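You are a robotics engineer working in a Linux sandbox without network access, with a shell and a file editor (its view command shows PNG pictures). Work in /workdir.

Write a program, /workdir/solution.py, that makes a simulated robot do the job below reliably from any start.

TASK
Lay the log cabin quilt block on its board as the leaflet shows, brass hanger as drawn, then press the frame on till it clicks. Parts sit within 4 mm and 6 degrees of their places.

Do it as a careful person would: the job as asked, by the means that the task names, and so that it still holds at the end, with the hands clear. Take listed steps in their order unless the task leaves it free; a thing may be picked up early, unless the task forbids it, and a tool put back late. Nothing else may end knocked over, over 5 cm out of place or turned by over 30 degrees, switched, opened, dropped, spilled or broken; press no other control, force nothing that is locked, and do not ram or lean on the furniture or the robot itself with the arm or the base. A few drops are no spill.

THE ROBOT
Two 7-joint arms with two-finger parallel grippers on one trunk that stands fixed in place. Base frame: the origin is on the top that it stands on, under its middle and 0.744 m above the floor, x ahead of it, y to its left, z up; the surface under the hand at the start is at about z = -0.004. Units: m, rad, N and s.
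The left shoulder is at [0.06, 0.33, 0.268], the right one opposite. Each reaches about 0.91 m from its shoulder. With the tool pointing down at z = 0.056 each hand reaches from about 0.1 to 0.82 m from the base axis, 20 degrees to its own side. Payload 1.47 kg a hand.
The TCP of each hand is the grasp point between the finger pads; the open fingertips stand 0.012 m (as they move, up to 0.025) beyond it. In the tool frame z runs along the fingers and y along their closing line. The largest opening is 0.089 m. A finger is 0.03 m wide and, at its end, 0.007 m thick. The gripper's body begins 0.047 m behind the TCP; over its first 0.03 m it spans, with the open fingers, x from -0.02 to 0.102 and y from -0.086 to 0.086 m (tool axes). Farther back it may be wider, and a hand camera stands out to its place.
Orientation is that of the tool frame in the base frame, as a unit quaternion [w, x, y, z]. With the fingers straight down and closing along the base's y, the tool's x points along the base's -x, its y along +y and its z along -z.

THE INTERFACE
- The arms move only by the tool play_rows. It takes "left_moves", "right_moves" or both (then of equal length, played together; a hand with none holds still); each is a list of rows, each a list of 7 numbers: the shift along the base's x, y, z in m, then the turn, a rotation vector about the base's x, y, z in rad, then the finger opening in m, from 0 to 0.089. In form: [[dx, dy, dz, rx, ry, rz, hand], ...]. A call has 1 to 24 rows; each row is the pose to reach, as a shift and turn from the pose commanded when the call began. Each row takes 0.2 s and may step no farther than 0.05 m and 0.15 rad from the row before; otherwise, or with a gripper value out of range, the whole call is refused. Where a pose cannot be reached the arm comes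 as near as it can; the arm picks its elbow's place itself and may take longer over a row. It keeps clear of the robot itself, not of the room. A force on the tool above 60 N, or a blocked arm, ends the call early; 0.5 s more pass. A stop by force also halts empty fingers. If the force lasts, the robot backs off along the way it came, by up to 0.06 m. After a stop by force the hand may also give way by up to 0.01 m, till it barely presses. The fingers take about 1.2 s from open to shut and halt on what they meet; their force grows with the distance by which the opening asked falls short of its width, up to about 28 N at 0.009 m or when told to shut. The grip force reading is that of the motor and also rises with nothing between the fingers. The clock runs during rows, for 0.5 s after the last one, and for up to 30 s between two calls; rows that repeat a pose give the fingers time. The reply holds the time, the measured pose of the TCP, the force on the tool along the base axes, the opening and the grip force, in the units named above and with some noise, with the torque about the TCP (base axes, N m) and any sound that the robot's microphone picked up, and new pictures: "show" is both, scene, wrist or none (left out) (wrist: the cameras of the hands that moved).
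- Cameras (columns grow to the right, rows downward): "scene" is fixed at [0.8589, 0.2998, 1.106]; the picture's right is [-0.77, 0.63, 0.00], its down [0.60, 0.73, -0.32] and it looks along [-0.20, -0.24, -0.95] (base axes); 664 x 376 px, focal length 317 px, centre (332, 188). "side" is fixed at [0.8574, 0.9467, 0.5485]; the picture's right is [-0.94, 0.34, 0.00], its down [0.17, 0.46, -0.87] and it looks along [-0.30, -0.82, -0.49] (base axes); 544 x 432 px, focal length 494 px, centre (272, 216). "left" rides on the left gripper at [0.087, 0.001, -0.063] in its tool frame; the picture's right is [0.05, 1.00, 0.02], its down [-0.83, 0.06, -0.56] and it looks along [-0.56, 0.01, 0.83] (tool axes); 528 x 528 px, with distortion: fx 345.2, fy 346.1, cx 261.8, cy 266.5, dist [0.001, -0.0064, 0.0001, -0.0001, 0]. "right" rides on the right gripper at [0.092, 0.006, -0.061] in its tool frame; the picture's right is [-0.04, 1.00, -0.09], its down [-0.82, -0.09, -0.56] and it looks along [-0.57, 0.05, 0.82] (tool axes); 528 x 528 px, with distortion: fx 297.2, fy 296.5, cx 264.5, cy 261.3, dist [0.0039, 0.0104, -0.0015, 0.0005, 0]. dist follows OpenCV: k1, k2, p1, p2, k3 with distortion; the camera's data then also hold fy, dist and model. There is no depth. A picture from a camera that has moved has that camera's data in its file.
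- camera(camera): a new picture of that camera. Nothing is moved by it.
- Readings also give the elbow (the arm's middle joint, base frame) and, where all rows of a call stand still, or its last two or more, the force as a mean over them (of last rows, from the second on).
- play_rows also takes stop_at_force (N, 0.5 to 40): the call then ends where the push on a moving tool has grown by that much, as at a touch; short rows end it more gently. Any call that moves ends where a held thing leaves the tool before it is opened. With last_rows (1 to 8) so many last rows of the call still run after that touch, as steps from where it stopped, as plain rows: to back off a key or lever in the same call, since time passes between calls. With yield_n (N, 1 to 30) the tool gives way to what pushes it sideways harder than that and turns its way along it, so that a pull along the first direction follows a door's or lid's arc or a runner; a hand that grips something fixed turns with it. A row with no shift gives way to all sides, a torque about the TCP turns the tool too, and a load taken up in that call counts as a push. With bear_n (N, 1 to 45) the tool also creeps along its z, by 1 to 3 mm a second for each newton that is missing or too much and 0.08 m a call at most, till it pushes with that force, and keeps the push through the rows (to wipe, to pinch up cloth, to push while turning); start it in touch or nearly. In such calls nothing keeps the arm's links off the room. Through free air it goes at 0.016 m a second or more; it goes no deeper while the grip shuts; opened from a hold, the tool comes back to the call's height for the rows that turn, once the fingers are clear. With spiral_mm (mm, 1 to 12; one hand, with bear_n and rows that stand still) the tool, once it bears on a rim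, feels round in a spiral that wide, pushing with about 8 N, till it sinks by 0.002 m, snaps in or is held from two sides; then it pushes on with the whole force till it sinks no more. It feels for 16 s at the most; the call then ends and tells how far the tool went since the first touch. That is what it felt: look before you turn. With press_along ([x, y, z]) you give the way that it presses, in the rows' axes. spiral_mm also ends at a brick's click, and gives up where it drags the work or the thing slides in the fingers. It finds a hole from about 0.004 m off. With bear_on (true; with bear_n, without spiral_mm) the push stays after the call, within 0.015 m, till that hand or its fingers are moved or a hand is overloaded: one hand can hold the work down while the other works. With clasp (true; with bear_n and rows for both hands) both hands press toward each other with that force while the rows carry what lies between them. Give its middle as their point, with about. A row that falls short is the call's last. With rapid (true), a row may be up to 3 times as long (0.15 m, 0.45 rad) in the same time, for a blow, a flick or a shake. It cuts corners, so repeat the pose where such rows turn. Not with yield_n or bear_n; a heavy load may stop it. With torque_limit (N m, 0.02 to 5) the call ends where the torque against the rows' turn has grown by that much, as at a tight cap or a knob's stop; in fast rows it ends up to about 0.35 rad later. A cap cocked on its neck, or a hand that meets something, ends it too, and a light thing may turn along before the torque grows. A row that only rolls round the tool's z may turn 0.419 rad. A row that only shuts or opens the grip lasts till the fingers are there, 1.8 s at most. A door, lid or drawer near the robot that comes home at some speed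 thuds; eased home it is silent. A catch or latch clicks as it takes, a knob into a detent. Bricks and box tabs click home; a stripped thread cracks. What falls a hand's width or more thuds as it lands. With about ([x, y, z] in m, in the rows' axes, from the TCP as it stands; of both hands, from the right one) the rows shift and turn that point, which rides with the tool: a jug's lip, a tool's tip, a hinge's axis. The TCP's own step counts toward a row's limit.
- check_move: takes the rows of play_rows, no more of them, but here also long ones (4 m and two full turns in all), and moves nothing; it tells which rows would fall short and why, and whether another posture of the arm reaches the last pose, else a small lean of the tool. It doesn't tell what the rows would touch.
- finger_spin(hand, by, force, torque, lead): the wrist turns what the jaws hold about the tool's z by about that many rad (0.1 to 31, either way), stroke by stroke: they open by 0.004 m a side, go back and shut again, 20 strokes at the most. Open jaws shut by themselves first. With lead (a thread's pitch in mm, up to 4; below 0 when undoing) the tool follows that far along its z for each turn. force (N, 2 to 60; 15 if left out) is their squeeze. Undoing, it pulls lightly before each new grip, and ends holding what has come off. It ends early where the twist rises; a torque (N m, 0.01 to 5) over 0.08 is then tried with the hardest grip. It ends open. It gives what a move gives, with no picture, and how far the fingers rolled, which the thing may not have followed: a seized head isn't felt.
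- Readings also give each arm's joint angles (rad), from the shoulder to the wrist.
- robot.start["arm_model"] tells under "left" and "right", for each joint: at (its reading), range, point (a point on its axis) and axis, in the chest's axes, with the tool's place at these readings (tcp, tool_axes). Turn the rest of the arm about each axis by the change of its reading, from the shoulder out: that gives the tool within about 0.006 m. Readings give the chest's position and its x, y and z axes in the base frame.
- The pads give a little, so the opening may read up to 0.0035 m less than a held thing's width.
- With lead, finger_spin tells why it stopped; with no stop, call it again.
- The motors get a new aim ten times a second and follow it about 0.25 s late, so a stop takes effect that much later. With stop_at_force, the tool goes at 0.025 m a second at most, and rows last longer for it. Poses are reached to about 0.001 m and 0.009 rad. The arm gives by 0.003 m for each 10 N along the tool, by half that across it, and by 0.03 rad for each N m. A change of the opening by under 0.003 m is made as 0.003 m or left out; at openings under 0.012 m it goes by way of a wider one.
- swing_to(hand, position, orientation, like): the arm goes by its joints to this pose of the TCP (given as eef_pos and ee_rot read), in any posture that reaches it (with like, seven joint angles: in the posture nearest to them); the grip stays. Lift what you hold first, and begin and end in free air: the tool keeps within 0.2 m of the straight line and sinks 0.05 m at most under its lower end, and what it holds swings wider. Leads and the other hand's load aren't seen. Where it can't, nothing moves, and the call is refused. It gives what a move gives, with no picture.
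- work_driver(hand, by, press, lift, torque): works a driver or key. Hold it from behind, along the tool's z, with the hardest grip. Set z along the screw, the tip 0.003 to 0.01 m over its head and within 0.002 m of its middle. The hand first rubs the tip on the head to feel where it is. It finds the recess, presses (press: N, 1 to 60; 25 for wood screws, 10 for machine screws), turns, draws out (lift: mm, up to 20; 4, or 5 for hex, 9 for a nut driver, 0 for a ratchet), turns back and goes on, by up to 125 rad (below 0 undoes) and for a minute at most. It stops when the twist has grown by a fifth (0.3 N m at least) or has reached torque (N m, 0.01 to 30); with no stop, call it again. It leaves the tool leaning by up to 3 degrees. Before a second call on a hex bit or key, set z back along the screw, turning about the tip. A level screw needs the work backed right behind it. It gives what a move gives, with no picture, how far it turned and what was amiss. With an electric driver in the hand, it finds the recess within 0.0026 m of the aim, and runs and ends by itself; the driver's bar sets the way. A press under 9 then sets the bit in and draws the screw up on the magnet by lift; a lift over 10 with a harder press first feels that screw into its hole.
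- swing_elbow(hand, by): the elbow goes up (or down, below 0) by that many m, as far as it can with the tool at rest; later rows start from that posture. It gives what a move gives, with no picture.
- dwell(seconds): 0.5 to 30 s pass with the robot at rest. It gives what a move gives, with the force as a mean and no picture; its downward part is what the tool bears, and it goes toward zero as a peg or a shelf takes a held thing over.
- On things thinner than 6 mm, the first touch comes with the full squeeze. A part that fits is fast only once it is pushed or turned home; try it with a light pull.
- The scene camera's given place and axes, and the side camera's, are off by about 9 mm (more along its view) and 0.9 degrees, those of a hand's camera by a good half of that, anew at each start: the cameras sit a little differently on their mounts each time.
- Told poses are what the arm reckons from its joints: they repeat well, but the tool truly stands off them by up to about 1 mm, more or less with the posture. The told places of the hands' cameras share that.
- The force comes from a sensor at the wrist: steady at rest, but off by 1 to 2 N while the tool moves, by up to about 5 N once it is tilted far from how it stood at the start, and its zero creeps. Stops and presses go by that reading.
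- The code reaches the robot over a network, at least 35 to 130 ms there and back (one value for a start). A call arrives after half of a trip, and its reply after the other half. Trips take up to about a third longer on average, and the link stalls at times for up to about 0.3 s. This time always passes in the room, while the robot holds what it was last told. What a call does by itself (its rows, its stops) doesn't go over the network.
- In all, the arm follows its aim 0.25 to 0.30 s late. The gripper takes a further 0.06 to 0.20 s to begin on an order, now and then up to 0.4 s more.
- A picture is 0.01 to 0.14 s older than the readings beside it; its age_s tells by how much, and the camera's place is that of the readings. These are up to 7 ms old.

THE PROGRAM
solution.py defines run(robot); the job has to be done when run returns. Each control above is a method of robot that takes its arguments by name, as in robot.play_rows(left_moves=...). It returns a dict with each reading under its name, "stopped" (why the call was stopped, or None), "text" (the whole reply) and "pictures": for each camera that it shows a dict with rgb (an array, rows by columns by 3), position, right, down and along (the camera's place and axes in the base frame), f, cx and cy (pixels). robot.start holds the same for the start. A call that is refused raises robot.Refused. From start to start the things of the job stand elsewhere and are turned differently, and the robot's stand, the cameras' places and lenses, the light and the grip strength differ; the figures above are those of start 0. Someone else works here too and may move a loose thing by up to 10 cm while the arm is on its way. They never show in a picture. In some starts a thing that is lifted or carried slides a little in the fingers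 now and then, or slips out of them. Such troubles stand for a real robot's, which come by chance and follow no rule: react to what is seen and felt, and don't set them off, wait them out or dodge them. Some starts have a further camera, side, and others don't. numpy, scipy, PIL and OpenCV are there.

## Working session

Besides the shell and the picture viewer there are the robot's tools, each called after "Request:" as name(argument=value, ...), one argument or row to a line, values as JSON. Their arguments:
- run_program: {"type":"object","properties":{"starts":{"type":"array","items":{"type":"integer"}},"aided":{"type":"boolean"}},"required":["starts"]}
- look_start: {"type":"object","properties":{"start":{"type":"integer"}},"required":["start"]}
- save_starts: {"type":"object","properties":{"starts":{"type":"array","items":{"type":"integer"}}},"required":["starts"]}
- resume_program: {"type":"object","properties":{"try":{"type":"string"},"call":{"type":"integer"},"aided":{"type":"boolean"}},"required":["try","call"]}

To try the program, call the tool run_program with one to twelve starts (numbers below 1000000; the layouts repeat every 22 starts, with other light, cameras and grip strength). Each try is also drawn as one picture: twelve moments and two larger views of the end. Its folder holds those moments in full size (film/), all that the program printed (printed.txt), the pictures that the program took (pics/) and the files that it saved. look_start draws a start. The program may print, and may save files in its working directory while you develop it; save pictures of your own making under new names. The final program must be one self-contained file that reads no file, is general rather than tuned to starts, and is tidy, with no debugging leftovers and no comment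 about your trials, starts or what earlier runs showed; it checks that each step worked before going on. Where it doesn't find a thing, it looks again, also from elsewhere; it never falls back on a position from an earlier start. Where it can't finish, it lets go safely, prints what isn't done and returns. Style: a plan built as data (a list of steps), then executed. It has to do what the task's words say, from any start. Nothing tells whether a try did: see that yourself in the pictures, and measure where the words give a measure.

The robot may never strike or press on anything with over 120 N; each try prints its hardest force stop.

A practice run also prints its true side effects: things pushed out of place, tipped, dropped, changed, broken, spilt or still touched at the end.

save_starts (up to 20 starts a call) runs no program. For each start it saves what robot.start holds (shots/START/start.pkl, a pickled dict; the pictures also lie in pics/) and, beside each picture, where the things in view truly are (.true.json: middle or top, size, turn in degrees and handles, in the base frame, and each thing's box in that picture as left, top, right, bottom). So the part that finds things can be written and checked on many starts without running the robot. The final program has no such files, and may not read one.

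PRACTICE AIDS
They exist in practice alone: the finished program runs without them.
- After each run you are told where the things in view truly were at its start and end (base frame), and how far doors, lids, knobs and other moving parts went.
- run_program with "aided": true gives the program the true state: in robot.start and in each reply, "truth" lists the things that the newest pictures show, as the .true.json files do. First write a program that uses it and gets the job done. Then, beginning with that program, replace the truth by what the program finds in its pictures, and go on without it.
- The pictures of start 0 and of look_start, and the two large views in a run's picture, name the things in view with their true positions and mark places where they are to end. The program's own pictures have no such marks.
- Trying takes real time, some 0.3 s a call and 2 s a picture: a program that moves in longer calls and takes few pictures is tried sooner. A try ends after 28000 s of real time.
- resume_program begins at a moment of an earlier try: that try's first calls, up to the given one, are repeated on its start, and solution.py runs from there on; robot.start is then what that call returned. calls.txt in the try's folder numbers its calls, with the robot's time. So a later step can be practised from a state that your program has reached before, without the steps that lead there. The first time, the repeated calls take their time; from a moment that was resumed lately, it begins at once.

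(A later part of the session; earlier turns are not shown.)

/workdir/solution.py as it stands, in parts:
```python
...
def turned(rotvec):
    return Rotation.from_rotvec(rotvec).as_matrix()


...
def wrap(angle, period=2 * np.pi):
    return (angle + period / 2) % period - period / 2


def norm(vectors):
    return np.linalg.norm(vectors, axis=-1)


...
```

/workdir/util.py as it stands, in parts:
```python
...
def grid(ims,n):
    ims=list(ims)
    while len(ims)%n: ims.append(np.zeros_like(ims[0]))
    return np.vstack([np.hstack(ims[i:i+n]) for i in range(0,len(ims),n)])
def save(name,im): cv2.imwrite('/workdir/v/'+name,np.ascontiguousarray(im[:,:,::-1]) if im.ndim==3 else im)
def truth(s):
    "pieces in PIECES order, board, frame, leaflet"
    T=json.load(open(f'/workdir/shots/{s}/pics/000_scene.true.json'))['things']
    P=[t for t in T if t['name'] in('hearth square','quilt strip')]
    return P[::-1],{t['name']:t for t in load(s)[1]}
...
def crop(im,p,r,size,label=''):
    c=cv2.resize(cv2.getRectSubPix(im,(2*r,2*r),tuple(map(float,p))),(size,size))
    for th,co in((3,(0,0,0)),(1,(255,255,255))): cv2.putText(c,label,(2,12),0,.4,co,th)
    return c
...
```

Request:
run_program(
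  starts=[111,112,113,114,115,116,117,118,119,120,121],
)

```text
start 111: the program ran to its end; ended at 1575 s after 760 calls; force stops 0; side effects: none; picture: runs/040_start111/film.png
truly, at the start (base frame, m): hearth square middle [0.64, -0.298, 0.011], turned 131.0 degrees; quilt strip middle [0.614, 0.565, 0.007], turned 12.0 degrees; quilt strip middle [0.496, -0.156, 0.011], turned 75.0 degrees; quilt strip middle [0.698, 0.315, 0.011], turned 98.0 degrees; quilt strip middle [0.648, -0.186, 0.011], turned 94.0 degrees; quilt strip middle [0.448, -0.29, 0.011], turned -81.0 degrees; quilt strip middle [0.701, -0.403, 0.007], turned -174.0 degrees; quilt strip middle [0.448, -0.173, 0.011], turned -87.0 degrees; quilt strip middle [0.506, -0.298, 0.011], turned -78.0 degrees; quilt strip middle [0.696, 0.431, 0.011], turned -95.0 degrees; quilt strip middle [0.652, 0.347, 0.011], turned -91.0 degrees; quilt strip middle [0.596, -0.2, 0.011], turned 90.0 degrees; quilt strip middle [0.551, -0.223, 0.011], turned -81.0 degrees; block frame middle [0.517, 0.391, 0.014], turned -91.0 degrees; leaflet middle [0.226, -0.301, 0.131], turned 86.0 degrees; strip tray middle [0.548, -0.239, 0.004], turned 91.0 degrees
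truly, at the end (base frame, m): hearth square middle [0.597, 0.052, 0.02], turned 84.0 degrees; quilt strip middle [0.6, 0.085, 0.02], turned -5.0 degrees; quilt strip middle [0.565, 0.066, 0.02], turned 85.0 degrees; quilt strip middle [0.584, 0.02, 0.02], turned 175.0 degrees; quilt strip middle [0.63, 0.05, 0.02], turned 85.0 degrees; quilt strip middle [0.602, 0.106, 0.02], turned -5.0 degrees; quilt strip middle [0.544, 0.068, 0.02], turned -95.0 degrees; quilt strip middle [0.582, -0.001, 0.02], turned 175.0 degrees; quilt strip middle [0.651, 0.047, 0.02], turned -95.0 degrees; quilt strip middle [0.603, 0.127, 0.02], turned 175.0 degrees; quilt strip middle [0.523, 0.069, 0.02], turned 85.0 degrees; quilt strip middle [0.58, -0.022, 0.02], turned -5.0 degrees; quilt strip middle [0.672, 0.046, 0.02], turned -95.0 degrees; block frame middle [0.597, 0.052, 0.023], turned -95.0 degrees; yellow t-shirt middle [0.26, 0.535, 0.03], its own corners (two of the hem, then the upper outer ends) [[0.339, 0.539, 0.0], [0.267, 0.531, -0.001], [0.213, 0.635, -0.001], [0.313, 0.458, -0.001]], the middle of its top edge [0.177, 0.56, 0.003], 20% lying open
The block is laid and the frame has clicked on.

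start 112: the program ran to its end; ended at 1719 s after 805 calls; force stops 0; side effects: none; picture: runs/040_start112/film.png
truly, at the start (base frame, m): hearth square middle [0.59, -0.272, 0.004], turned -17.0 degrees; quilt strip middle [0.637, 0.519, 0.004], turned 137.0 degrees; quilt strip middle [0.49, -0.103, 0.004], turned -157.0 degrees; quilt strip middle [0.709, 0.371, 0.004], turned -68.0 degrees; quilt strip middle [0.676, -0.122, 0.004], turned 116.0 degrees; quilt strip middle [0.424, -0.276, 0.004], turned 109.0 degrees; quilt strip middle [0.425, -0.114, 0.004], turned -81.0 degrees; quilt strip middle [0.656, -0.263, 0.004], turned -40.0 degrees; quilt strip middle [0.69, 0.519, 0.004], turned 97.0 degrees; quilt strip middle [0.473, -0.239, 0.004], turned 124.0 degrees; quilt strip middle [0.598, -0.146, 0.004], turned -76.0 degrees; quilt strip middle [0.647, 0.419, 0.004], turned -89.0 degrees; quilt strip middle [0.543, -0.205, 0.004], turned -87.0 degrees; block frame middle [0.51, 0.418, 0.007], turned -78.0 degrees; leaflet middle [0.24, -0.171, 0.126], turned 91.0 degrees; backing board middle [0.569, 0.117, 0.002], turned 130.0 degrees
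truly, at the end (base frame, m): hearth square middle [0.584, 0.118, 0.012], turned 42.0 degrees; quilt strip middle [0.565, 0.139, 0.012], turned -138.0 degrees; quilt strip middle [0.557, 0.106, 0.012], turned 132.0 degrees; quilt strip middle [0.596, 0.091, 0.012], turned 42.0 degrees; quilt strip middle [0.606, 0.137, 0.012], turned 132.0 degrees; quilt strip middle [0.554, 0.153, 0.012], turned -138.0 degrees; quilt strip middle [0.543, 0.094, 0.012], turned -48.0 degrees; quilt strip middle [0.609, 0.078, 0.012], turned 42.0 degrees; quilt strip middle [0.619, 0.149, 0.012], turned -48.0 degrees; quilt strip middle [0.541, 0.166, 0.012], turned -138.0 degrees; quilt strip middle [0.529, 0.082, 0.012], turned -48.0 degrees; quilt strip middle [0.621, 0.064, 0.012], turned -138.0 degrees; quilt strip middle [0.633, 0.162, 0.012], turned 132.0 degrees; block frame middle [0.584, 0.118, 0.015], turned -48.0 degrees; yellow t-shirt middle [0.269, 0.606, 0.025], its own corners (two of the hem, then the upper outer ends) [[0.348, 0.606, -0.006], [0.276, 0.602, -0.006], [0.225, 0.707, -0.006], [0.319, 0.526, -0.006]], the middle of its top edge [0.186, 0.633, -0.002], 20% lying open
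The block is laid and the frame has clicked on.

start 113: the program ran to its end; ended at 1907 s after 905 calls; force stops 0; side effects: none; picture: runs/040_start113/film.png
truly, at the start (base frame, m): hearth square middle [0.665, -0.192, 0.005], turned -160.0 degrees; quilt strip middle [0.581, 0.695, 0.0], turned 164.0 degrees; quilt strip middle [0.524, -0.085, 0.005], turned 131.0 degrees; quilt strip middle [0.635, 0.446, 0.004], turned 75.0 degrees; quilt strip middle [0.517, -0.236, 0.005], turned -69.0 degrees; quilt strip middle [0.674, -0.052, 0.005], turned 77.0 degrees; quilt strip middle [0.462, -0.091, 0.005], turned -86.0 degrees; quilt strip middle [0.725, -0.175, 0.005], turned -71.0 degrees; quilt strip middle [0.624, 0.562, 0.004], turned -88.0 degrees; quilt strip middle [0.547, -0.193, 0.005], turned -58.0 degrees; quilt strip middle [0.623, -0.087, 0.005], turned -75.0 degrees; quilt strip middle [0.581, 0.462, 0.004], turned -80.0 degrees; quilt strip middle [0.588, -0.124, 0.005], turned -67.0 degrees; block frame middle [0.449, 0.479, 0.008], turned -80.0 degrees; leaflet middle [0.24, -0.147, 0.125], turned 89.0 degrees; backing board middle [0.58, 0.188, 0.003], turned 72.0 degrees
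truly, at the end (base frame, m): hearth square middle [0.592, 0.18, 0.013], turned -107.0 degrees; quilt strip middle [0.6, 0.212, 0.013], turned 163.0 degrees; quilt strip middle [0.564, 0.201, 0.013], turned -107.0 degrees; quilt strip middle [0.573, 0.154, 0.013], turned -17.0 degrees; quilt strip middle [0.622, 0.172, 0.013], turned 73.0 degrees; quilt strip middle [0.606, 0.231, 0.013], turned 163.0 degrees; quilt strip middle [0.544, 0.207, 0.013], turned 73.0 degrees; quilt strip middle [0.567, 0.134, 0.013], turned 163.0 degrees; quilt strip middle [0.641, 0.167, 0.013], turned -107.0 degrees; quilt strip middle [0.613, 0.251, 0.013], turned 163.0 degrees; quilt strip middle [0.525, 0.212, 0.013], turned -107.0 degrees; quilt strip middle [0.561, 0.115, 0.013], turned -17.0 degrees; quilt strip middle [0.661, 0.16, 0.013], turned 73.0 degrees; block frame middle [0.591, 0.182, 0.016], turned -107.0 degrees; yellow t-shirt middle [0.188, 0.618, 0.024], its own corners (two of the hem, then the upper outer ends) [[0.266, 0.631, -0.006], [0.195, 0.615, -0.006], [0.129, 0.711, -0.007], [0.25, 0.548, -0.007]], the middle of its top edge [0.102, 0.632, -0.003], 20% lying open
Couldn't lay the purple 7 x 1 piece yet: the fingers had no room beside it
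Couldn't lay the purple 7 x 1 piece yet: it didn't go in
The block is laid and the frame has clicked on.

start 114: the program ran to its end; ended at 1510 s after 762 calls; force stops 0; side effects: none; picture: runs/040_start114/film.png
truly, at the start (base frame, m): hearth square middle [0.614, -0.399, 0.008], turned 162.0 degrees; quilt strip middle [0.593, 0.54, 0.004], turned -170.0 degrees; quilt strip middle [0.521, -0.213, 0.008], turned 119.0 degrees; quilt strip middle [0.651, 0.257, 0.008], turned 77.0 degrees; quilt strip middle [0.449, -0.381, 0.008], turned -63.0 degrees; quilt strip middle [0.682, -0.257, 0.008], turned -126.0 degrees; quilt strip middle [0.456, -0.229, 0.008], turned 103.0 degrees; quilt strip middle [0.672, -0.389, 0.008], turned -111.0 degrees; quilt strip middle [0.508, -0.333, 0.008], turned 77.0 degrees; quilt strip middle [0.624, 0.414, 0.008], turned -96.0 degrees; quilt strip middle [0.617, -0.277, 0.008], turned -99.0 degrees; quilt strip middle [0.571, 0.321, 0.008], turned -97.0 degrees; quilt strip middle [0.569, -0.28, 0.008], turned -90.0 degrees; block frame middle [0.449, 0.341, 0.011], turned -96.0 degrees; leaflet middle [0.235, -0.33, 0.129], turned 99.0 degrees; backing board middle [0.514, 0.034, 0.006], turned 55.0 degrees
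truly, at the end (base frame, m): hearth square middle [0.531, 0.027, 0.016], turned -123.0 degrees; quilt strip middle [0.547, 0.051, 0.016], turned 147.0 degrees; quilt strip middle [0.511, 0.05, 0.016], turned -123.0 degrees; quilt strip middle [0.507, 0.006, 0.016], turned -33.0 degrees; quilt strip middle [0.556, 0.01, 0.016], turned 57.0 degrees; quilt strip middle [0.558, 0.066, 0.016], turned 147.0 degrees; quilt strip middle [0.495, 0.061, 0.016], turned -123.0 degrees; quilt strip middle [0.496, -0.01, 0.016], turned 147.0 degrees; quilt strip middle [0.572, -0.001, 0.016], turned 57.0 degrees; quilt strip middle [0.568, 0.083, 0.016], turned 147.0 degrees; quilt strip middle [0.479, 0.072, 0.016], turned -123.0 degrees; quilt strip middle [0.485, -0.026, 0.016], turned 147.0 degrees; quilt strip middle [0.587, -0.012, 0.016], turned -123.0 degrees; block frame middle [0.531, 0.026, 0.019], turned -123.0 degrees; yellow t-shirt middle [0.189, 0.467, 0.028], its own corners (two of the hem, then the upper outer ends) [[0.267, 0.48, -0.002], [0.196, 0.464, -0.002], [0.13, 0.56, -0.003], [0.251, 0.396, -0.003]], the middle of its top edge [0.103, 0.48, 0.001], 20% lying open
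Couldn't lay the purple 8 x 1 piece yet: it doesn't lie in its place
Couldn't lay the pink 4 x 1 piece yet: it slid in the fingers
Couldn't lay the cream 3 x 1 piece yet: it slid in the fingers
The block is laid and the frame has clicked on.

start 115: the program ran to its end; ended at 1372 s after 705 calls; force stops 0; side effects: none; picture: runs/040_start115/film.png
truly, at the start (base frame, m): hearth square middle [0.56, -0.402, 0.009], turned -102.0 degrees; quilt strip middle [0.619, 0.418, 0.009], turned -62.0 degrees; quilt strip middle [0.456, -0.232, 0.009], turned 16.0 degrees; quilt strip middle [0.679, 0.254, 0.009], turned 83.0 degrees; quilt strip middle [0.596, -0.25, 0.009], turned 86.0 degrees; quilt strip middle [0.393, -0.356, 0.009], turned 96.0 degrees; quilt strip middle [0.61, -0.355, 0.009], turned -81.0 degrees; quilt strip middle [0.388, -0.239, 0.014], turned 100.0 degrees; quilt strip middle [0.456, -0.357, 0.009], turned 96.0 degrees; quilt strip middle [0.69, 0.387, 0.009], turned 73.0 degrees; quilt strip middle [0.631, 0.305, 0.009], turned -91.0 degrees; quilt strip middle [0.556, -0.25, 0.009], turned 92.0 degrees; quilt strip middle [0.514, -0.347, 0.009], turned 88.0 degrees; block frame middle [0.493, 0.318, 0.013], turned -96.0 degrees; leaflet middle [0.223, -0.327, 0.13], turned 85.0 degrees; backing board middle [0.521, 0.029, 0.007], turned 40.0 degrees
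truly, at the end (base frame, m): hearth square middle [0.532, 0.02, 0.017], turned -48.0 degrees; quilt strip middle [0.554, 0.039, 0.017], turned -48.0 degrees; quilt strip middle [0.52, 0.049, 0.017], turned 42.0 degrees; quilt strip middle [0.504, 0.005, 0.017], turned -48.0 degrees; quilt strip middle [0.552, -0.003, 0.017], turned 42.0 degrees; quilt strip middle [0.569, 0.051, 0.017], turned 132.0 degrees; quilt strip middle [0.506, 0.062, 0.017], turned 42.0 degrees; quilt strip middle [0.489, -0.006, 0.017], turned -48.0 degrees; quilt strip middle [0.565, -0.017, 0.017], turned -138.0 degrees; quilt strip middle [0.583, 0.064, 0.017], turned -48.0 degrees; quilt strip middle [0.493, 0.076, 0.017], turned 42.0 degrees; quilt strip middle [0.475, -0.02, 0.017], turned -48.0 degrees; quilt strip middle [0.578, -0.031, 0.017], turned 42.0 degrees; block frame middle [0.532, 0.019, 0.02], turned -138.0 degrees; yellow t-shirt middle [0.256, 0.495, 0.029], its own corners (two of the hem, then the upper outer ends) [[0.335, 0.493, -0.001], [0.263, 0.491, -0.001], [0.215, 0.598, -0.001], [0.304, 0.414, -0.001]], the middle of its top edge [0.174, 0.525, 0.003], 20% lying open
Couldn't lay the cream 2 x 1 piece yet: the fingers had no room beside it
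The block is laid and the frame has clicked on.

start 116: the program ran to its end; ended at 1431 s after 724 calls; force stops 0; side effects: none; picture: runs/040_start116/film.png
truly, at the start (base frame, m): hearth square middle [0.566, -0.338, 0.007], turned -48.0 degrees; quilt strip middle [0.587, 0.587, 0.004], turned -87.0 degrees; quilt strip middle [0.493, -0.137, 0.007], turned 110.0 degrees; quilt strip middle [0.736, 0.304, 0.008], turned -102.0 degrees; quilt strip middle [0.424, -0.311, 0.007], turned 68.0 degrees; quilt strip middle [0.621, -0.172, 0.007], turned -83.0 degrees; quilt strip middle [0.636, -0.312, 0.007], turned -83.0 degrees; quilt strip middle [0.433, -0.142, 0.007], turned -97.0 degrees; quilt strip middle [0.478, -0.264, 0.007], turned -75.0 degrees; quilt strip middle [0.714, 0.419, 0.008], turned 81.0 degrees; quilt strip middle [0.584, -0.176, 0.007], turned -90.0 degrees; quilt strip middle [0.67, 0.358, 0.008], turned -99.0 degrees; quilt strip middle [0.531, -0.232, 0.007], turned 85.0 degrees; block frame middle [0.527, 0.402, 0.011], turned 175.0 degrees; leaflet middle [0.233, -0.241, 0.128], turned 85.0 degrees; strip tray middle [0.531, -0.232, 0.001], turned 87.0 degrees
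truly, at the end (base frame, m): hearth square middle [0.513, 0.089, 0.016], turned -19.0 degrees; quilt strip middle [0.522, 0.117, 0.016], turned 161.0 degrees; quilt strip middle [0.486, 0.108, 0.016], turned -109.0 degrees; quilt strip middle [0.494, 0.061, 0.016], turned 161.0 degrees; quilt strip middle [0.542, 0.078, 0.016], turned 71.0 degrees; quilt strip middle [0.53, 0.136, 0.016], turned 161.0 degrees; quilt strip middle [0.468, 0.114, 0.016], turned 71.0 degrees; quilt strip middle [0.486, 0.043, 0.016], turned 161.0 degrees; quilt strip middle [0.561, 0.071, 0.016], turned 71.0 degrees; quilt strip middle [0.536, 0.154, 0.016], turned -19.0 degrees; quilt strip middle [0.449, 0.121, 0.016], turned -109.0 degrees; quilt strip middle [0.48, 0.024, 0.016], turned 161.0 degrees; quilt strip middle [0.579, 0.065, 0.016], turned 71.0 degrees; block frame middle [0.512, 0.088, 0.019], turned 161.0 degrees; yellow t-shirt middle [0.289, 0.583, 0.027], its own corners (two of the hem, then the upper outer ends) [[0.368, 0.582, -0.003], [0.296, 0.578, -0.003], [0.247, 0.685, -0.003], [0.338, 0.502, -0.003]], the middle of its top edge [0.207, 0.612, 0.0], 20% lying open
Couldn't lay the cream 2 x 1 piece yet: it slid in the fingers
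Couldn't lay the cream 2 x 1 piece yet: it slid in the fingers
Couldn't lay the red 2 x 2 piece yet: it slid in the fingers
The block is laid and the frame has clicked on.

start 117: the program ran to its end; ended at 1415 s after 730 calls; force stops 0; side effects: none; picture: runs/040_start117/film.png
truly, at the start (base frame, m): hearth square middle [0.603, -0.382, 0.012], turned 99.0 degrees; quilt strip middle [0.586, 0.43, 0.012], turned 136.0 degrees; quilt strip middle [0.501, -0.196, 0.012], turned -93.0 degrees; quilt strip middle [0.625, 0.345, 0.012], turned 61.0 degrees; quilt strip middle [0.46, -0.337, 0.012], turned -99.0 degrees; quilt strip middle [0.68, -0.246, 0.012], turned -101.0 degrees; quilt strip middle [0.45, -0.213, 0.012], turned -88.0 degrees; quilt strip middle [0.672, -0.366, 0.012], turned 87.0 degrees; quilt strip middle [0.626, 0.504, 0.008], turned 180.0 degrees; quilt strip middle [0.511, -0.329, 0.012], turned -92.0 degrees; quilt strip middle [0.578, 0.319, 0.012], turned 87.0 degrees; quilt strip middle [0.607, -0.257, 0.012], turned -99.0 degrees; quilt strip middle [0.561, -0.318, 0.012], turned -98.0 degrees; block frame middle [0.443, 0.337, 0.015], turned -88.0 degrees; leaflet middle [0.256, -0.254, 0.132], turned 92.0 degrees; strip tray middle [0.561, -0.293, 0.005], turned 84.0 degrees
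truly, at the end (base frame, m): hearth square middle [0.59, 0.001, 0.021], turned 154.0 degrees; quilt strip middle [0.56, 0.014, 0.021], turned -116.0 degrees; quilt strip middle [0.566, -0.025, 0.021], turned 154.0 degrees; quilt strip middle [0.614, -0.024, 0.021], turned 64.0 degrees; quilt strip middle [0.604, 0.029, 0.021], turned 154.0 degrees; quilt strip middle [0.542, 0.023, 0.021], turned -116.0 degrees; quilt strip middle [0.556, -0.043, 0.021], turned 154.0 degrees; quilt strip middle [0.633, -0.033, 0.021], turned 64.0 degrees; quilt strip middle [0.614, 0.047, 0.021], turned 154.0 degrees; quilt strip middle [0.523, 0.032, 0.021], turned -116.0 degrees; quilt strip middle [0.547, -0.062, 0.021], turned -26.0 degrees; quilt strip middle [0.651, -0.042, 0.021], turned -116.0 degrees; quilt strip middle [0.622, 0.066, 0.021], turned 154.0 degrees; block frame middle [0.589, 0.0, 0.024], turned -116.0 degrees; yellow t-shirt middle [0.195, 0.467, 0.031], its own corners (two of the hem, then the upper outer ends) [[0.274, 0.477, 0.001], [0.202, 0.464, 0.001], [0.14, 0.562, 0.001], [0.255, 0.394, 0.001]], the middle of its top edge [0.11, 0.484, 0.005], 20% lying open
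Couldn't lay the teal 4 x 1 piece yet: it slid in the fingers
Couldn't lay the cream 2 x 1 piece yet: it slid in the fingers
Couldn't set the frame on yet: it slid in the fingers
The block is laid and the frame has clicked on.

start 118: the program ran to its end; ended at 1752 s after 853 calls; force stops 0; side effects: none; picture: runs/040_start118/film.png
truly, at the start (base frame, m): hearth square middle [0.575, -0.185, 0.008], turned 1.0 degrees; quilt strip middle [0.549, 0.712, 0.004], turned -13.0 degrees; quilt strip middle [0.698, 0.417, 0.008], turned 74.0 degrees; quilt strip middle [0.503, 0.007, 0.008], turned -85.0 degrees; quilt strip middle [0.649, -0.068, 0.008], turned -115.0 degrees; quilt strip middle [0.447, -0.159, 0.008], turned -1.0 degrees; quilt strip middle [0.455, -0.008, 0.008], turned 101.0 degrees; quilt strip middle [0.627, -0.167, 0.008], turned 82.0 degrees; quilt strip middle [0.69, 0.572, 0.008], turned -87.0 degrees; quilt strip middle [0.486, -0.251, 0.004], turned -3.0 degrees; quilt strip middle [0.64, 0.471, 0.008], turned -98.0 degrees; quilt strip middle [0.606, -0.084, 0.008], turned -116.0 degrees; quilt strip middle [0.536, -0.095, 0.008], turned -104.0 degrees; block frame middle [0.51, 0.515, 0.011], turned -95.0 degrees; leaflet middle [0.235, -0.161, 0.129], turned 86.0 degrees; backing board middle [0.562, 0.242, 0.006], turned 70.0 degrees
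truly, at the end (base frame, m): hearth square middle [0.576, 0.234, 0.016], turned 71.0 degrees; quilt strip middle [0.585, 0.263, 0.016], turned -19.0 degrees; quilt strip middle [0.551, 0.252, 0.016], turned 71.0 degrees; quilt strip middle [0.558, 0.209, 0.016], turned -19.0 degrees; quilt strip middle [0.604, 0.226, 0.016], turned -109.0 degrees; quilt strip middle [0.591, 0.281, 0.016], turned -19.0 degrees; quilt strip middle [0.534, 0.259, 0.016], turned -109.0 degrees; quilt strip middle [0.551, 0.191, 0.016], turned -19.0 degrees; quilt strip middle [0.622, 0.219, 0.016], turned -109.0 degrees; quilt strip middle [0.598, 0.298, 0.016], turned -19.0 degrees; quilt strip middle [0.516, 0.265, 0.016], turned -109.0 degrees; quilt strip middle [0.544, 0.174, 0.016], turned -19.0 degrees; quilt strip middle [0.64, 0.213, 0.016], turned 71.0 degrees; block frame middle [0.575, 0.234, 0.019], turned -109.0 degrees; yellow t-shirt middle [0.251, 0.691, 0.028], its own corners (two of the hem, then the upper outer ends) [[0.33, 0.692, -0.002], [0.258, 0.686, -0.002], [0.205, 0.791, -0.003], [0.303, 0.612, -0.003]], the middle of its top edge [0.168, 0.716, 0.001], 20% lying open
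Couldn't lay the blue 5 x 1 piece yet: it slid in the fingers
Couldn't lay the pink 5 x 1 piece yet: it slid in the fingers
Couldn't lay the cream 2 x 1 piece yet: it slid in the fingers
The block is laid and the frame has clicked on.

start 119: the program ran to its end; ended at 1540 s after 769 calls; force stops 0; side effects: none; picture: runs/040_start119/film.png
truly, at the start (base frame, m): hearth square middle [0.576, -0.261, 0.009], turned -32.0 degrees; quilt strip middle [0.606, 0.638, 0.005], turned -102.0 degrees; quilt strip middle [0.496, -0.083, 0.009], turned 48.0 degrees; quilt strip middle [0.693, 0.34, 0.009], turned 116.0 degrees; quilt strip middle [0.623, -0.13, 0.009], turned -96.0 degrees; quilt strip middle [0.42, -0.263, 0.009], turned 105.0 degrees; quilt strip middle [0.638, -0.238, 0.009], turned -80.0 degrees; quilt strip middle [0.436, -0.088, 0.009], turned 76.0 degrees; quilt strip middle [0.696, 0.459, 0.009], turned 97.0 degrees; quilt strip middle [0.484, -0.215, 0.009], turned -93.0 degrees; quilt strip middle [0.635, 0.408, 0.009], turned -96.0 degrees; quilt strip middle [0.572, -0.125, 0.009], turned -85.0 degrees; quilt strip middle [0.524, -0.172, 0.009], turned -95.0 degrees; block frame middle [0.504, 0.423, 0.012], turned 87.0 degrees; leaflet middle [0.271, -0.15, 0.13], turned 83.0 degrees; strip tray middle [0.529, -0.182, 0.003], turned 85.0 degrees
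truly, at the end (base frame, m): hearth square middle [0.581, 0.141, 0.017], turned 84.0 degrees; quilt strip middle [0.583, 0.173, 0.017], turned 175.0 degrees; quilt strip middle [0.55, 0.155, 0.017], turned -95.0 degrees; quilt strip middle [0.569, 0.111, 0.017], turned 175.0 degrees; quilt strip middle [0.611, 0.138, 0.017], turned -95.0 degrees; quilt strip middle [0.585, 0.193, 0.017], turned 175.0 degrees; quilt strip middle [0.53, 0.157, 0.017], turned 85.0 degrees; quilt strip middle [0.566, 0.092, 0.017], turned 175.0 degrees; quilt strip middle [0.631, 0.136, 0.017], turned -95.0 degrees; quilt strip middle [0.587, 0.213, 0.017], turned -5.0 degrees; quilt strip middle [0.51, 0.159, 0.017], turned 85.0 degrees; quilt strip middle [0.564, 0.072, 0.017], turned 175.0 degrees; quilt strip middle [0.651, 0.135, 0.017], turned -95.0 degrees; block frame middle [0.58, 0.142, 0.021], turned 85.0 degrees; yellow t-shirt middle [0.262, 0.615, 0.029], its own corners (two of the hem, then the upper outer ends) [[0.341, 0.618, -0.001], [0.269, 0.611, -0.001], [0.215, 0.715, -0.002], [0.314, 0.537, -0.002]], the middle of its top edge [0.179, 0.64, 0.002], 20% lying open
Couldn't lay the purple 8 x 1 piece yet: it slid in the fingers
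Couldn't lay the purple 7 x 1 piece yet: it slid in the fingers
Couldn't set the frame on yet: the left arm didn't arrive (stopped in row 1 (left hand): the held thing left the tool; the commanded pose is now the measured one)
The block is laid and the frame has clicked on.

start 120: the program ran to its end; ended at 1273 s after 655 calls; force stops 0; side effects: none; picture: runs/040_start120/film.png
truly, at the start (base frame, m): hearth square middle [0.609, -0.294, 0.008], turned 117.0 degrees; quilt strip middle [0.521, 0.62, 0.004], turned 92.0 degrees; quilt strip middle [0.638, 0.367, 0.007], turned 89.0 degrees; quilt strip middle [0.502, -0.151, 0.008], turned -81.0 degrees; quilt strip middle [0.443, -0.287, 0.008], turned -101.0 degrees; quilt strip middle [0.665, -0.144, 0.008], turned -104.0 degrees; quilt strip middle [0.656, -0.267, 0.008], turned -87.0 degrees; quilt strip middle [0.449, -0.151, 0.008], turned -90.0 degrees; quilt strip middle [0.49, -0.273, 0.008], turned 83.0 degrees; quilt strip middle [0.607, 0.489, 0.007], turned -59.0 degrees; quilt strip middle [0.586, 0.38, 0.007], turned -71.0 degrees; quilt strip middle [0.596, -0.173, 0.008], turned -97.0 degrees; quilt strip middle [0.547, -0.226, 0.008], turned -95.0 degrees; block frame middle [0.432, 0.43, 0.011], turned -88.0 degrees; leaflet middle [0.236, -0.174, 0.129], turned 94.0 degrees; strip tray middle [0.554, -0.219, 0.002], turned 85.0 degrees
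truly, at the end (base frame, m): hearth square middle [0.518, 0.073, 0.015], turned 148.0 degrees; quilt strip middle [0.492, 0.088, 0.015], turned 59.0 degrees; quilt strip middle [0.495, 0.051, 0.015], turned -31.0 degrees; quilt strip middle [0.539, 0.049, 0.015], turned -121.0 degrees; quilt strip middle [0.534, 0.098, 0.015], turned 149.0 degrees; quilt strip middle [0.476, 0.098, 0.015], turned -121.0 degrees; quilt strip middle [0.485, 0.035, 0.015], turned 149.0 degrees; quilt strip middle [0.555, 0.039, 0.015], turned 59.0 degrees; quilt strip middle [0.543, 0.114, 0.015], turned -31.0 degrees; quilt strip middle [0.46, 0.108, 0.015], turned 59.0 degrees; quilt strip middle [0.474, 0.019, 0.015], turned -31.0 degrees; quilt strip middle [0.571, 0.029, 0.015], turned -121.0 degrees; quilt strip middle [0.553, 0.131, 0.015], turned 149.0 degrees; block frame middle [0.518, 0.072, 0.019], turned -121.0 degrees; yellow t-shirt middle [0.198, 0.563, 0.028], its own corners (two of the hem, then the upper outer ends) [[0.277, 0.573, -0.003], [0.206, 0.56, -0.003], [0.143, 0.659, -0.003], [0.258, 0.49, -0.003]], the middle of its top edge [0.113, 0.581, 0.001], 20% lying open
The block is laid and the frame has clicked on.

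start 121: the program ran to its end; ended at 1612 s after 788 calls; force stops 0; side effects: none; picture: runs/040_start121/film.png
truly, at the start (base frame, m): hearth square middle [0.568, -0.374, 0.01], turned 145.0 degrees; quilt strip middle [0.718, 0.545, 0.006], turned 61.0 degrees; quilt strip middle [0.507, -0.189, 0.01], turned 165.0 degrees; quilt strip middle [0.7, 0.275, 0.01], turned -80.0 degrees; quilt strip middle [0.669, -0.222, 0.01], turned -87.0 degrees; quilt strip middle [0.405, -0.286, 0.01], turned -103.0 degrees; quilt strip middle [0.442, -0.182, 0.01], turned -92.0 degrees; quilt strip middle [0.642, -0.347, 0.01], turned 73.0 degrees; quilt strip middle [0.696, 0.4, 0.01], turned 96.0 degrees; quilt strip middle [0.472, -0.31, 0.01], turned -112.0 degrees; quilt strip middle [0.65, 0.329, 0.01], turned -91.0 degrees; quilt strip middle [0.604, -0.25, 0.01], turned -101.0 degrees; quilt strip middle [0.543, -0.26, 0.01], turned -107.0 degrees; block frame middle [0.518, 0.378, 0.013], turned -93.0 degrees; leaflet middle [0.254, -0.274, 0.13], turned 83.0 degrees; backing board middle [0.575, 0.101, 0.008], turned 88.0 degrees
truly, at the end (base frame, m): hearth square middle [0.59, 0.102, 0.018], turned 178.0 degrees; quilt strip middle [0.591, 0.135, 0.018], turned -1.0 degrees; quilt strip middle [0.557, 0.113, 0.018], turned -91.0 degrees; quilt strip middle [0.58, 0.07, 0.018], turned -1.0 degrees; quilt strip middle [0.622, 0.101, 0.018], turned -91.0 degrees; quilt strip middle [0.59, 0.156, 0.018], turned -1.0 degrees; quilt strip middle [0.537, 0.114, 0.018], turned -91.0 degrees; quilt strip middle [0.578, 0.05, 0.018], turned -1.0 degrees; quilt strip middle [0.642, 0.101, 0.018], turned 89.0 degrees; quilt strip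 middle [0.591, 0.176, 0.018], turned 179.0 degrees; quilt strip middle [0.516, 0.115, 0.018], turned 89.0 degrees; quilt strip middle [0.578, 0.029, 0.018], turned 179.0 degrees; quilt strip middle [0.663, 0.101, 0.018], turned 89.0 degrees; block frame middle [0.589, 0.102, 0.022], turned -91.0 degrees; yellow t-shirt middle [0.27, 0.532, 0.029], its own corners (two of the hem, then the upper outer ends) [[0.35, 0.533, -0.001], [0.277, 0.528, -0.001], [0.225, 0.632, -0.002], [0.322, 0.453, -0.002]], the middle of its top edge [0.188, 0.558, 0.002], 20% lying open
The block is laid and the frame has clicked on.
```

```bash
cd /workdir && ls runs/040_start111 runs/040_start111/film; ls runs/040_start111/pics | tail -4; cat runs/040_start111/printed.txt; grep -il click runs/040_*/calls.txt; tail -14 runs/040_start111/calls.txt | cut -c1-200; cat score.py
```

```text
runs/040_start111:
calls.txt
film
film.png
pics
printed.txt
solution.py

runs/040_start111/film:
00_0s.png
01_37s.png
02_86s.png
03_158s.png
04_266s.png
05_374s.png
06_532s.png
07_732s.png
08_964s.png
09_1199s.png
10_1403s.png
11_1575s.png
775_left.json
775_left.png
795_left.json
795_left.png
The block is laid and the frame has clicked on.
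747 1549.8 s play_rows
748 1551.3 s play_rows
749 1553.5 s play_rows
750 1555.8 s play_rows
751 1558.0 s play_rows
752 1559.6 s play_rows
753 1561.2 s play_rows
754 1562.8 s play_rows
755 1564.4 s play_rows
756 1566.2 s play_rows
757 1569.2 s swing_to
758 1571.0 s play_rows
759 1573.6 s swing_to
760 1575.1 s swing_to
"score.py RUNGLOB: errors of the pieces against the nominal pattern, from the last truth in aided logs"
from util import *
import sys
exec(code())
for r in sorted(glob.glob(f'runs/{sys.argv[1]}_*')):
    L=pickle.load(open(r+'/log.pkl','rb'))
    for n,kw,q in L[::-1]:
        T=q.get('truth') or []; P=[t for t in T if t['name'] in('hearth square','quilt strip')][::-1]; F=[t for t in T if t['name']=='block frame']
        if q.get('pictures') and len(P)==13 and F: break
    B=[t for n,kw,q in L if q.get('pictures') for t in q.get('truth') or [] if t['name']=='backing board']; s=B[0]['size'][1]/.224
    yaw=np.radians(B[-1]['yaw']); yaw+=wrap(np.radians(F[0]['yaw'])-yaw,np.pi/2); R=turned(Z*yaw)
    E=np.array([(np.subtract(t['centre'],F[0]['centre'])@R)[:2]-np.array([p.x,p.y])*CELL*s for t,p in zip(P,PIECES)])
    print(r[5:],'max mm',(norm(E).max()*1e3).round(1),'board moved',(norm(np.subtract(B[-1]['centre'],B[0]['centre']))*1e3).round(),B[-1]['yaw']-B[0]['yaw'])
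```

```bash
cd /workdir && cat > endchk.py <<'E'
import numpy as np,sys
import solution as S
# per line: start, then x y yaw of hearth, 12 strips (inner to outer), frame (mm, degrees)
for l in open(sys.argv[1]):
    s,*v=l.split(); v=np.array(v,float).reshape(-1,3); P,F=v[:13][::-1],v[13]
    N=np.array([[p.x,p.y] for p in S.PIECES]); best=None
    for k in range(4):
        a=np.radians(F[2])+k*np.pi/2; Q=(P[:,:2]-F[:2])@S.turned(S.Z*a)[:2,:2]
        c=(Q*N).sum()/(N*N).sum(); e=S.norm(Q-c*N).max()
        if c>0 and (best is None or e<best[0]): best=e,c,np.degrees(S.wrap(a))
    print(s,'max mm %.1f cell %.2f board yaw %.0f'%best,'max deg',abs((P[:,2]-F[2]+45)%90-45).max())
E
cat > e040.txt <<'E'
111 597 52 84 600 85 -5 565 66 85 584 20 175 630 50 85 602 106 -5 544 68 -95 582 -1 175 651 47 -95 603 127 175 523 69 85 580 -22 -5 672 46 -95 597 52 -95
112 584 118 42 565 139 -138 557 106 132 596 91 42 606 137 132 554 153 -138 543 94 -48 609 78 42 619 149 -48 541 166 -138 529 82 -48 621 64 -138 633 162 132 584 118 -48
113 592 180 -107 600 212 163 564 201 -107 573 154 -17 622 172 73 606 231 163 544 207 73 567 134 163 641 167 -107 613 251 163 525 212 -107 561 115 -17 661 160 73 591 182 -107
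114 531 27 -123 547 51 147 511 50 -123 507 6 -33 556 10 57 558 66 147 495 61 -123 496 -10 147 572 -1 57 568 83 147 479 72 -123 485 -26 147 587 -12 -123 531 26 -123
115 532 20 -48 554 39 -48 520 49 42 504 5 -48 552 -3 42 569 51 132 506 62 42 489 -6 -48 565 -17 -138 583 64 -48 493 76 42 475 -20 -48 578 -31 42 532 19 -138
116 513 89 -19 522 117 161 486 108 -109 494 61 161 542 78 71 530 136 161 468 114 71 486 43 161 561 71 71 536 154 -19 449 121 -109 480 24 161 579 65 71 512 88 161
117 590 1 154 560 14 -116 566 -25 154 614 -24 64 604 29 154 542 23 -116 556 -43 154 633 -33 64 614 47 154 523 32 -116 547 -62 -26 651 -42 -116 622 66 154 589 0 -116
118 576 234 71 585 263 -19 551 252 71 558 209 -19 604 226 -109 591 281 -19 534 259 -109 551 191 -19 622 219 -109 598 298 -19 516 265 -109 544 174 -19 640 213 71 575 234 -109
119 581 141 84 583 173 175 550 155 -95 569 111 175 611 138 -95 585 193 175 530 157 85 566 92 175 631 136 -95 587 213 -5 510 159 85 564 72 175 651 135 -95 580 142 85
120 518 73 148 492 88 59 495 51 -31 539 49 -121 534 98 149 476 98 -121 485 35 149 555 39 59 543 114 -31 460 108 59 474 19 -31 571 29 -121 553 131 149 518 72 -121
121 590 102 178 591 135 -1 557 113 -91 580 70 -1 622 101 -91 590 156 -1 537 114 -91 578 50 -1 642 101 89 591 176 179 516 115 89 578 29 179 663 101 89 589 102 -91
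E
python endchk.py e040.txt; python -c "
from PIL import Image
print(Image.open('runs/040_start119/film.png').size, Image.open('runs/040_start119/film/'+sorted(__import__('os').listdir('runs/040_start119/film'))[-1]).size)"; ls runs/040_start119/pics | head -30;  ls runs/040_start119/pics | wc -l
```

```text
111 max mm 1.1 cell 21.60 board yaw 85 max deg 1.0
112 max mm 1.3 cell 18.61 board yaw 132 max deg 0.0
113 max mm 2.2 cell 20.80 board yaw 73 max deg 0.0
114 max mm 1.6 cell 19.56 board yaw 57 max deg 0.0
115 max mm 1.7 cell 19.56 board yaw 42 max deg 0.0
116 max mm 2.1 cell 20.30 board yaw 71 max deg 0.0
117 max mm 1.9 cell 21.21 board yaw 154 max deg 0.0
118 max mm 2.1 cell 19.33 board yaw 71 max deg 0.0
119 max mm 2.3 cell 20.44 board yaw 85 max deg 1.0
120 max mm 1.2 cell 19.55 board yaw 149 max deg 1.0
121 max mm 2.2 cell 21.13 board yaw 89 max deg 1.0
(1280, 1000) (640, 400)
000_left.json
000_left.png
000_right.json
000_right.png
000_scene.json
000_scene.png
000_side.json
000_side.png
009_left.json
009_left.png
013_left.json
013_left.png
016_left.json
016_left.png
020_left.json
020_left.png
026_right.json
026_right.png
030_right.json
030_right.png
033_right.json
033_right.png
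037_right.json
037_right.png
044_left.json
044_left.png
047_left.json
047_left.png
049_left.json
049_left.png
258
```

View /workdir/runs/040_start119/film.png

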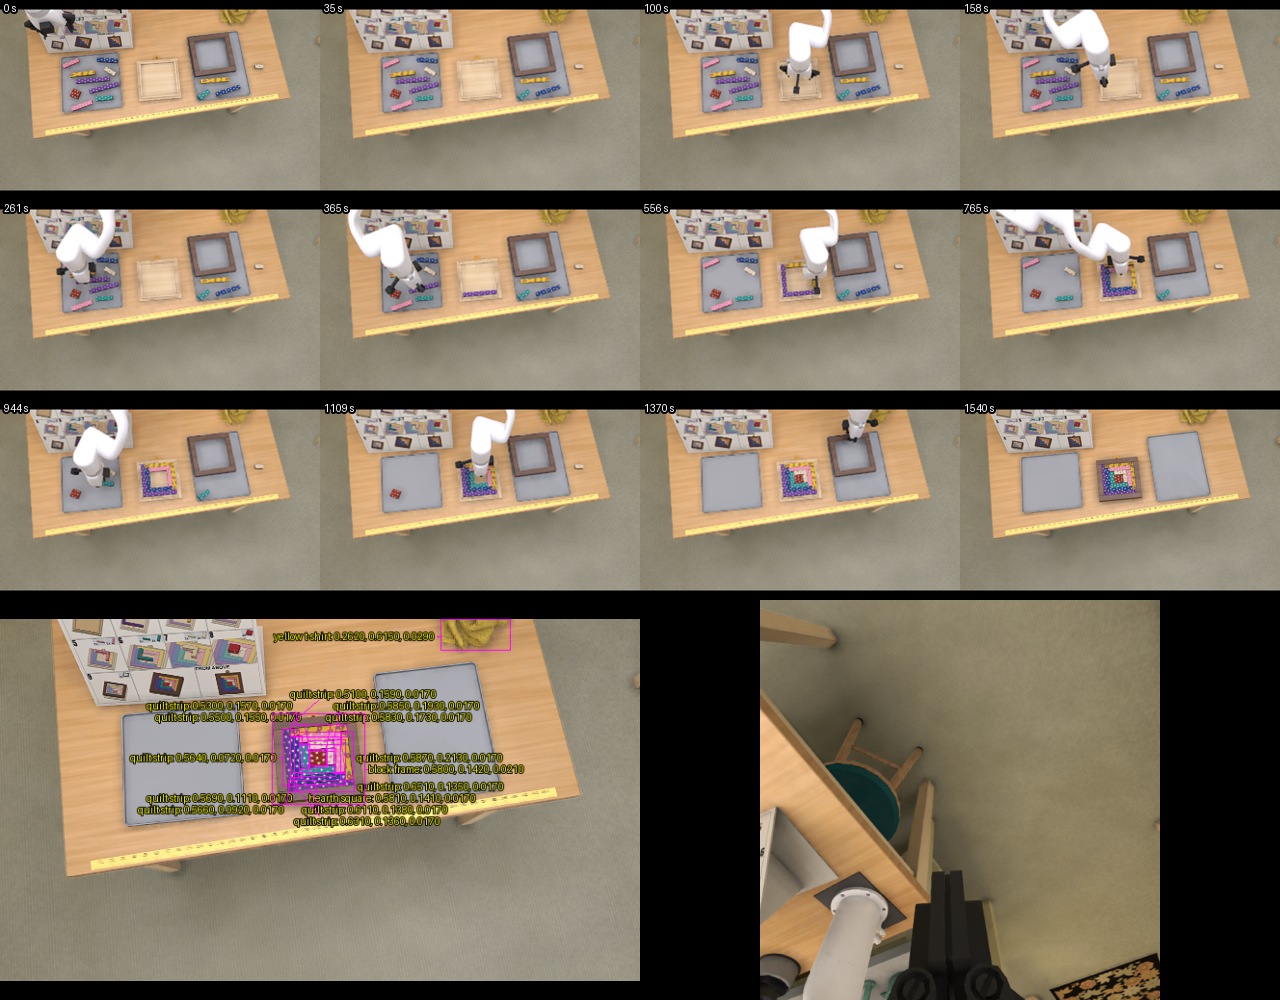

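```bash
cd /workdir && cat > endpics.py <<'E'
from util import *
import sys
from PIL import Image
ims=[]
for r in sorted(glob.glob(f'runs/{sys.argv[1]}_*')):
    s=int(r.split('start')[1])
    try: y=truth(s%22)[1]['backing board']['yaw']
    except Exception as e: y=None
    print(s,'layout board yaw',y)
    p=sorted(glob.glob(r+'/pics/*.png'),key=lambda p:int(p.split('/')[-1].split('_')[0]))[-1]
    im=np.array(Image.open(p).convert('RGB')); ims.append(crop(im,(264,215),170,380,str(s)))
save('a.png',grid(ims,4))
E
python endpics.py 040; python - <<'E'
from util import *
from PIL import Image
ps=sorted(glob.glob('runs/040_start119/pics/*.png'))[-12:]
save('b.png',grid([crop(np.array(Image.open(p).convert('RGB')),(264,264),264,380,p[-12:]) for p in ps],4))
E
```

```text
111 layout board yaw None
112 layout board yaw 130.0
113 layout board yaw 72.0
114 layout board yaw 55.0
115 layout board yaw None
116 layout board yaw 69.0
117 layout board yaw 151.0
118 layout board yaw 70.0
119 layout board yaw None
120 layout board yaw 146.0
121 layout board yaw 88.0
```

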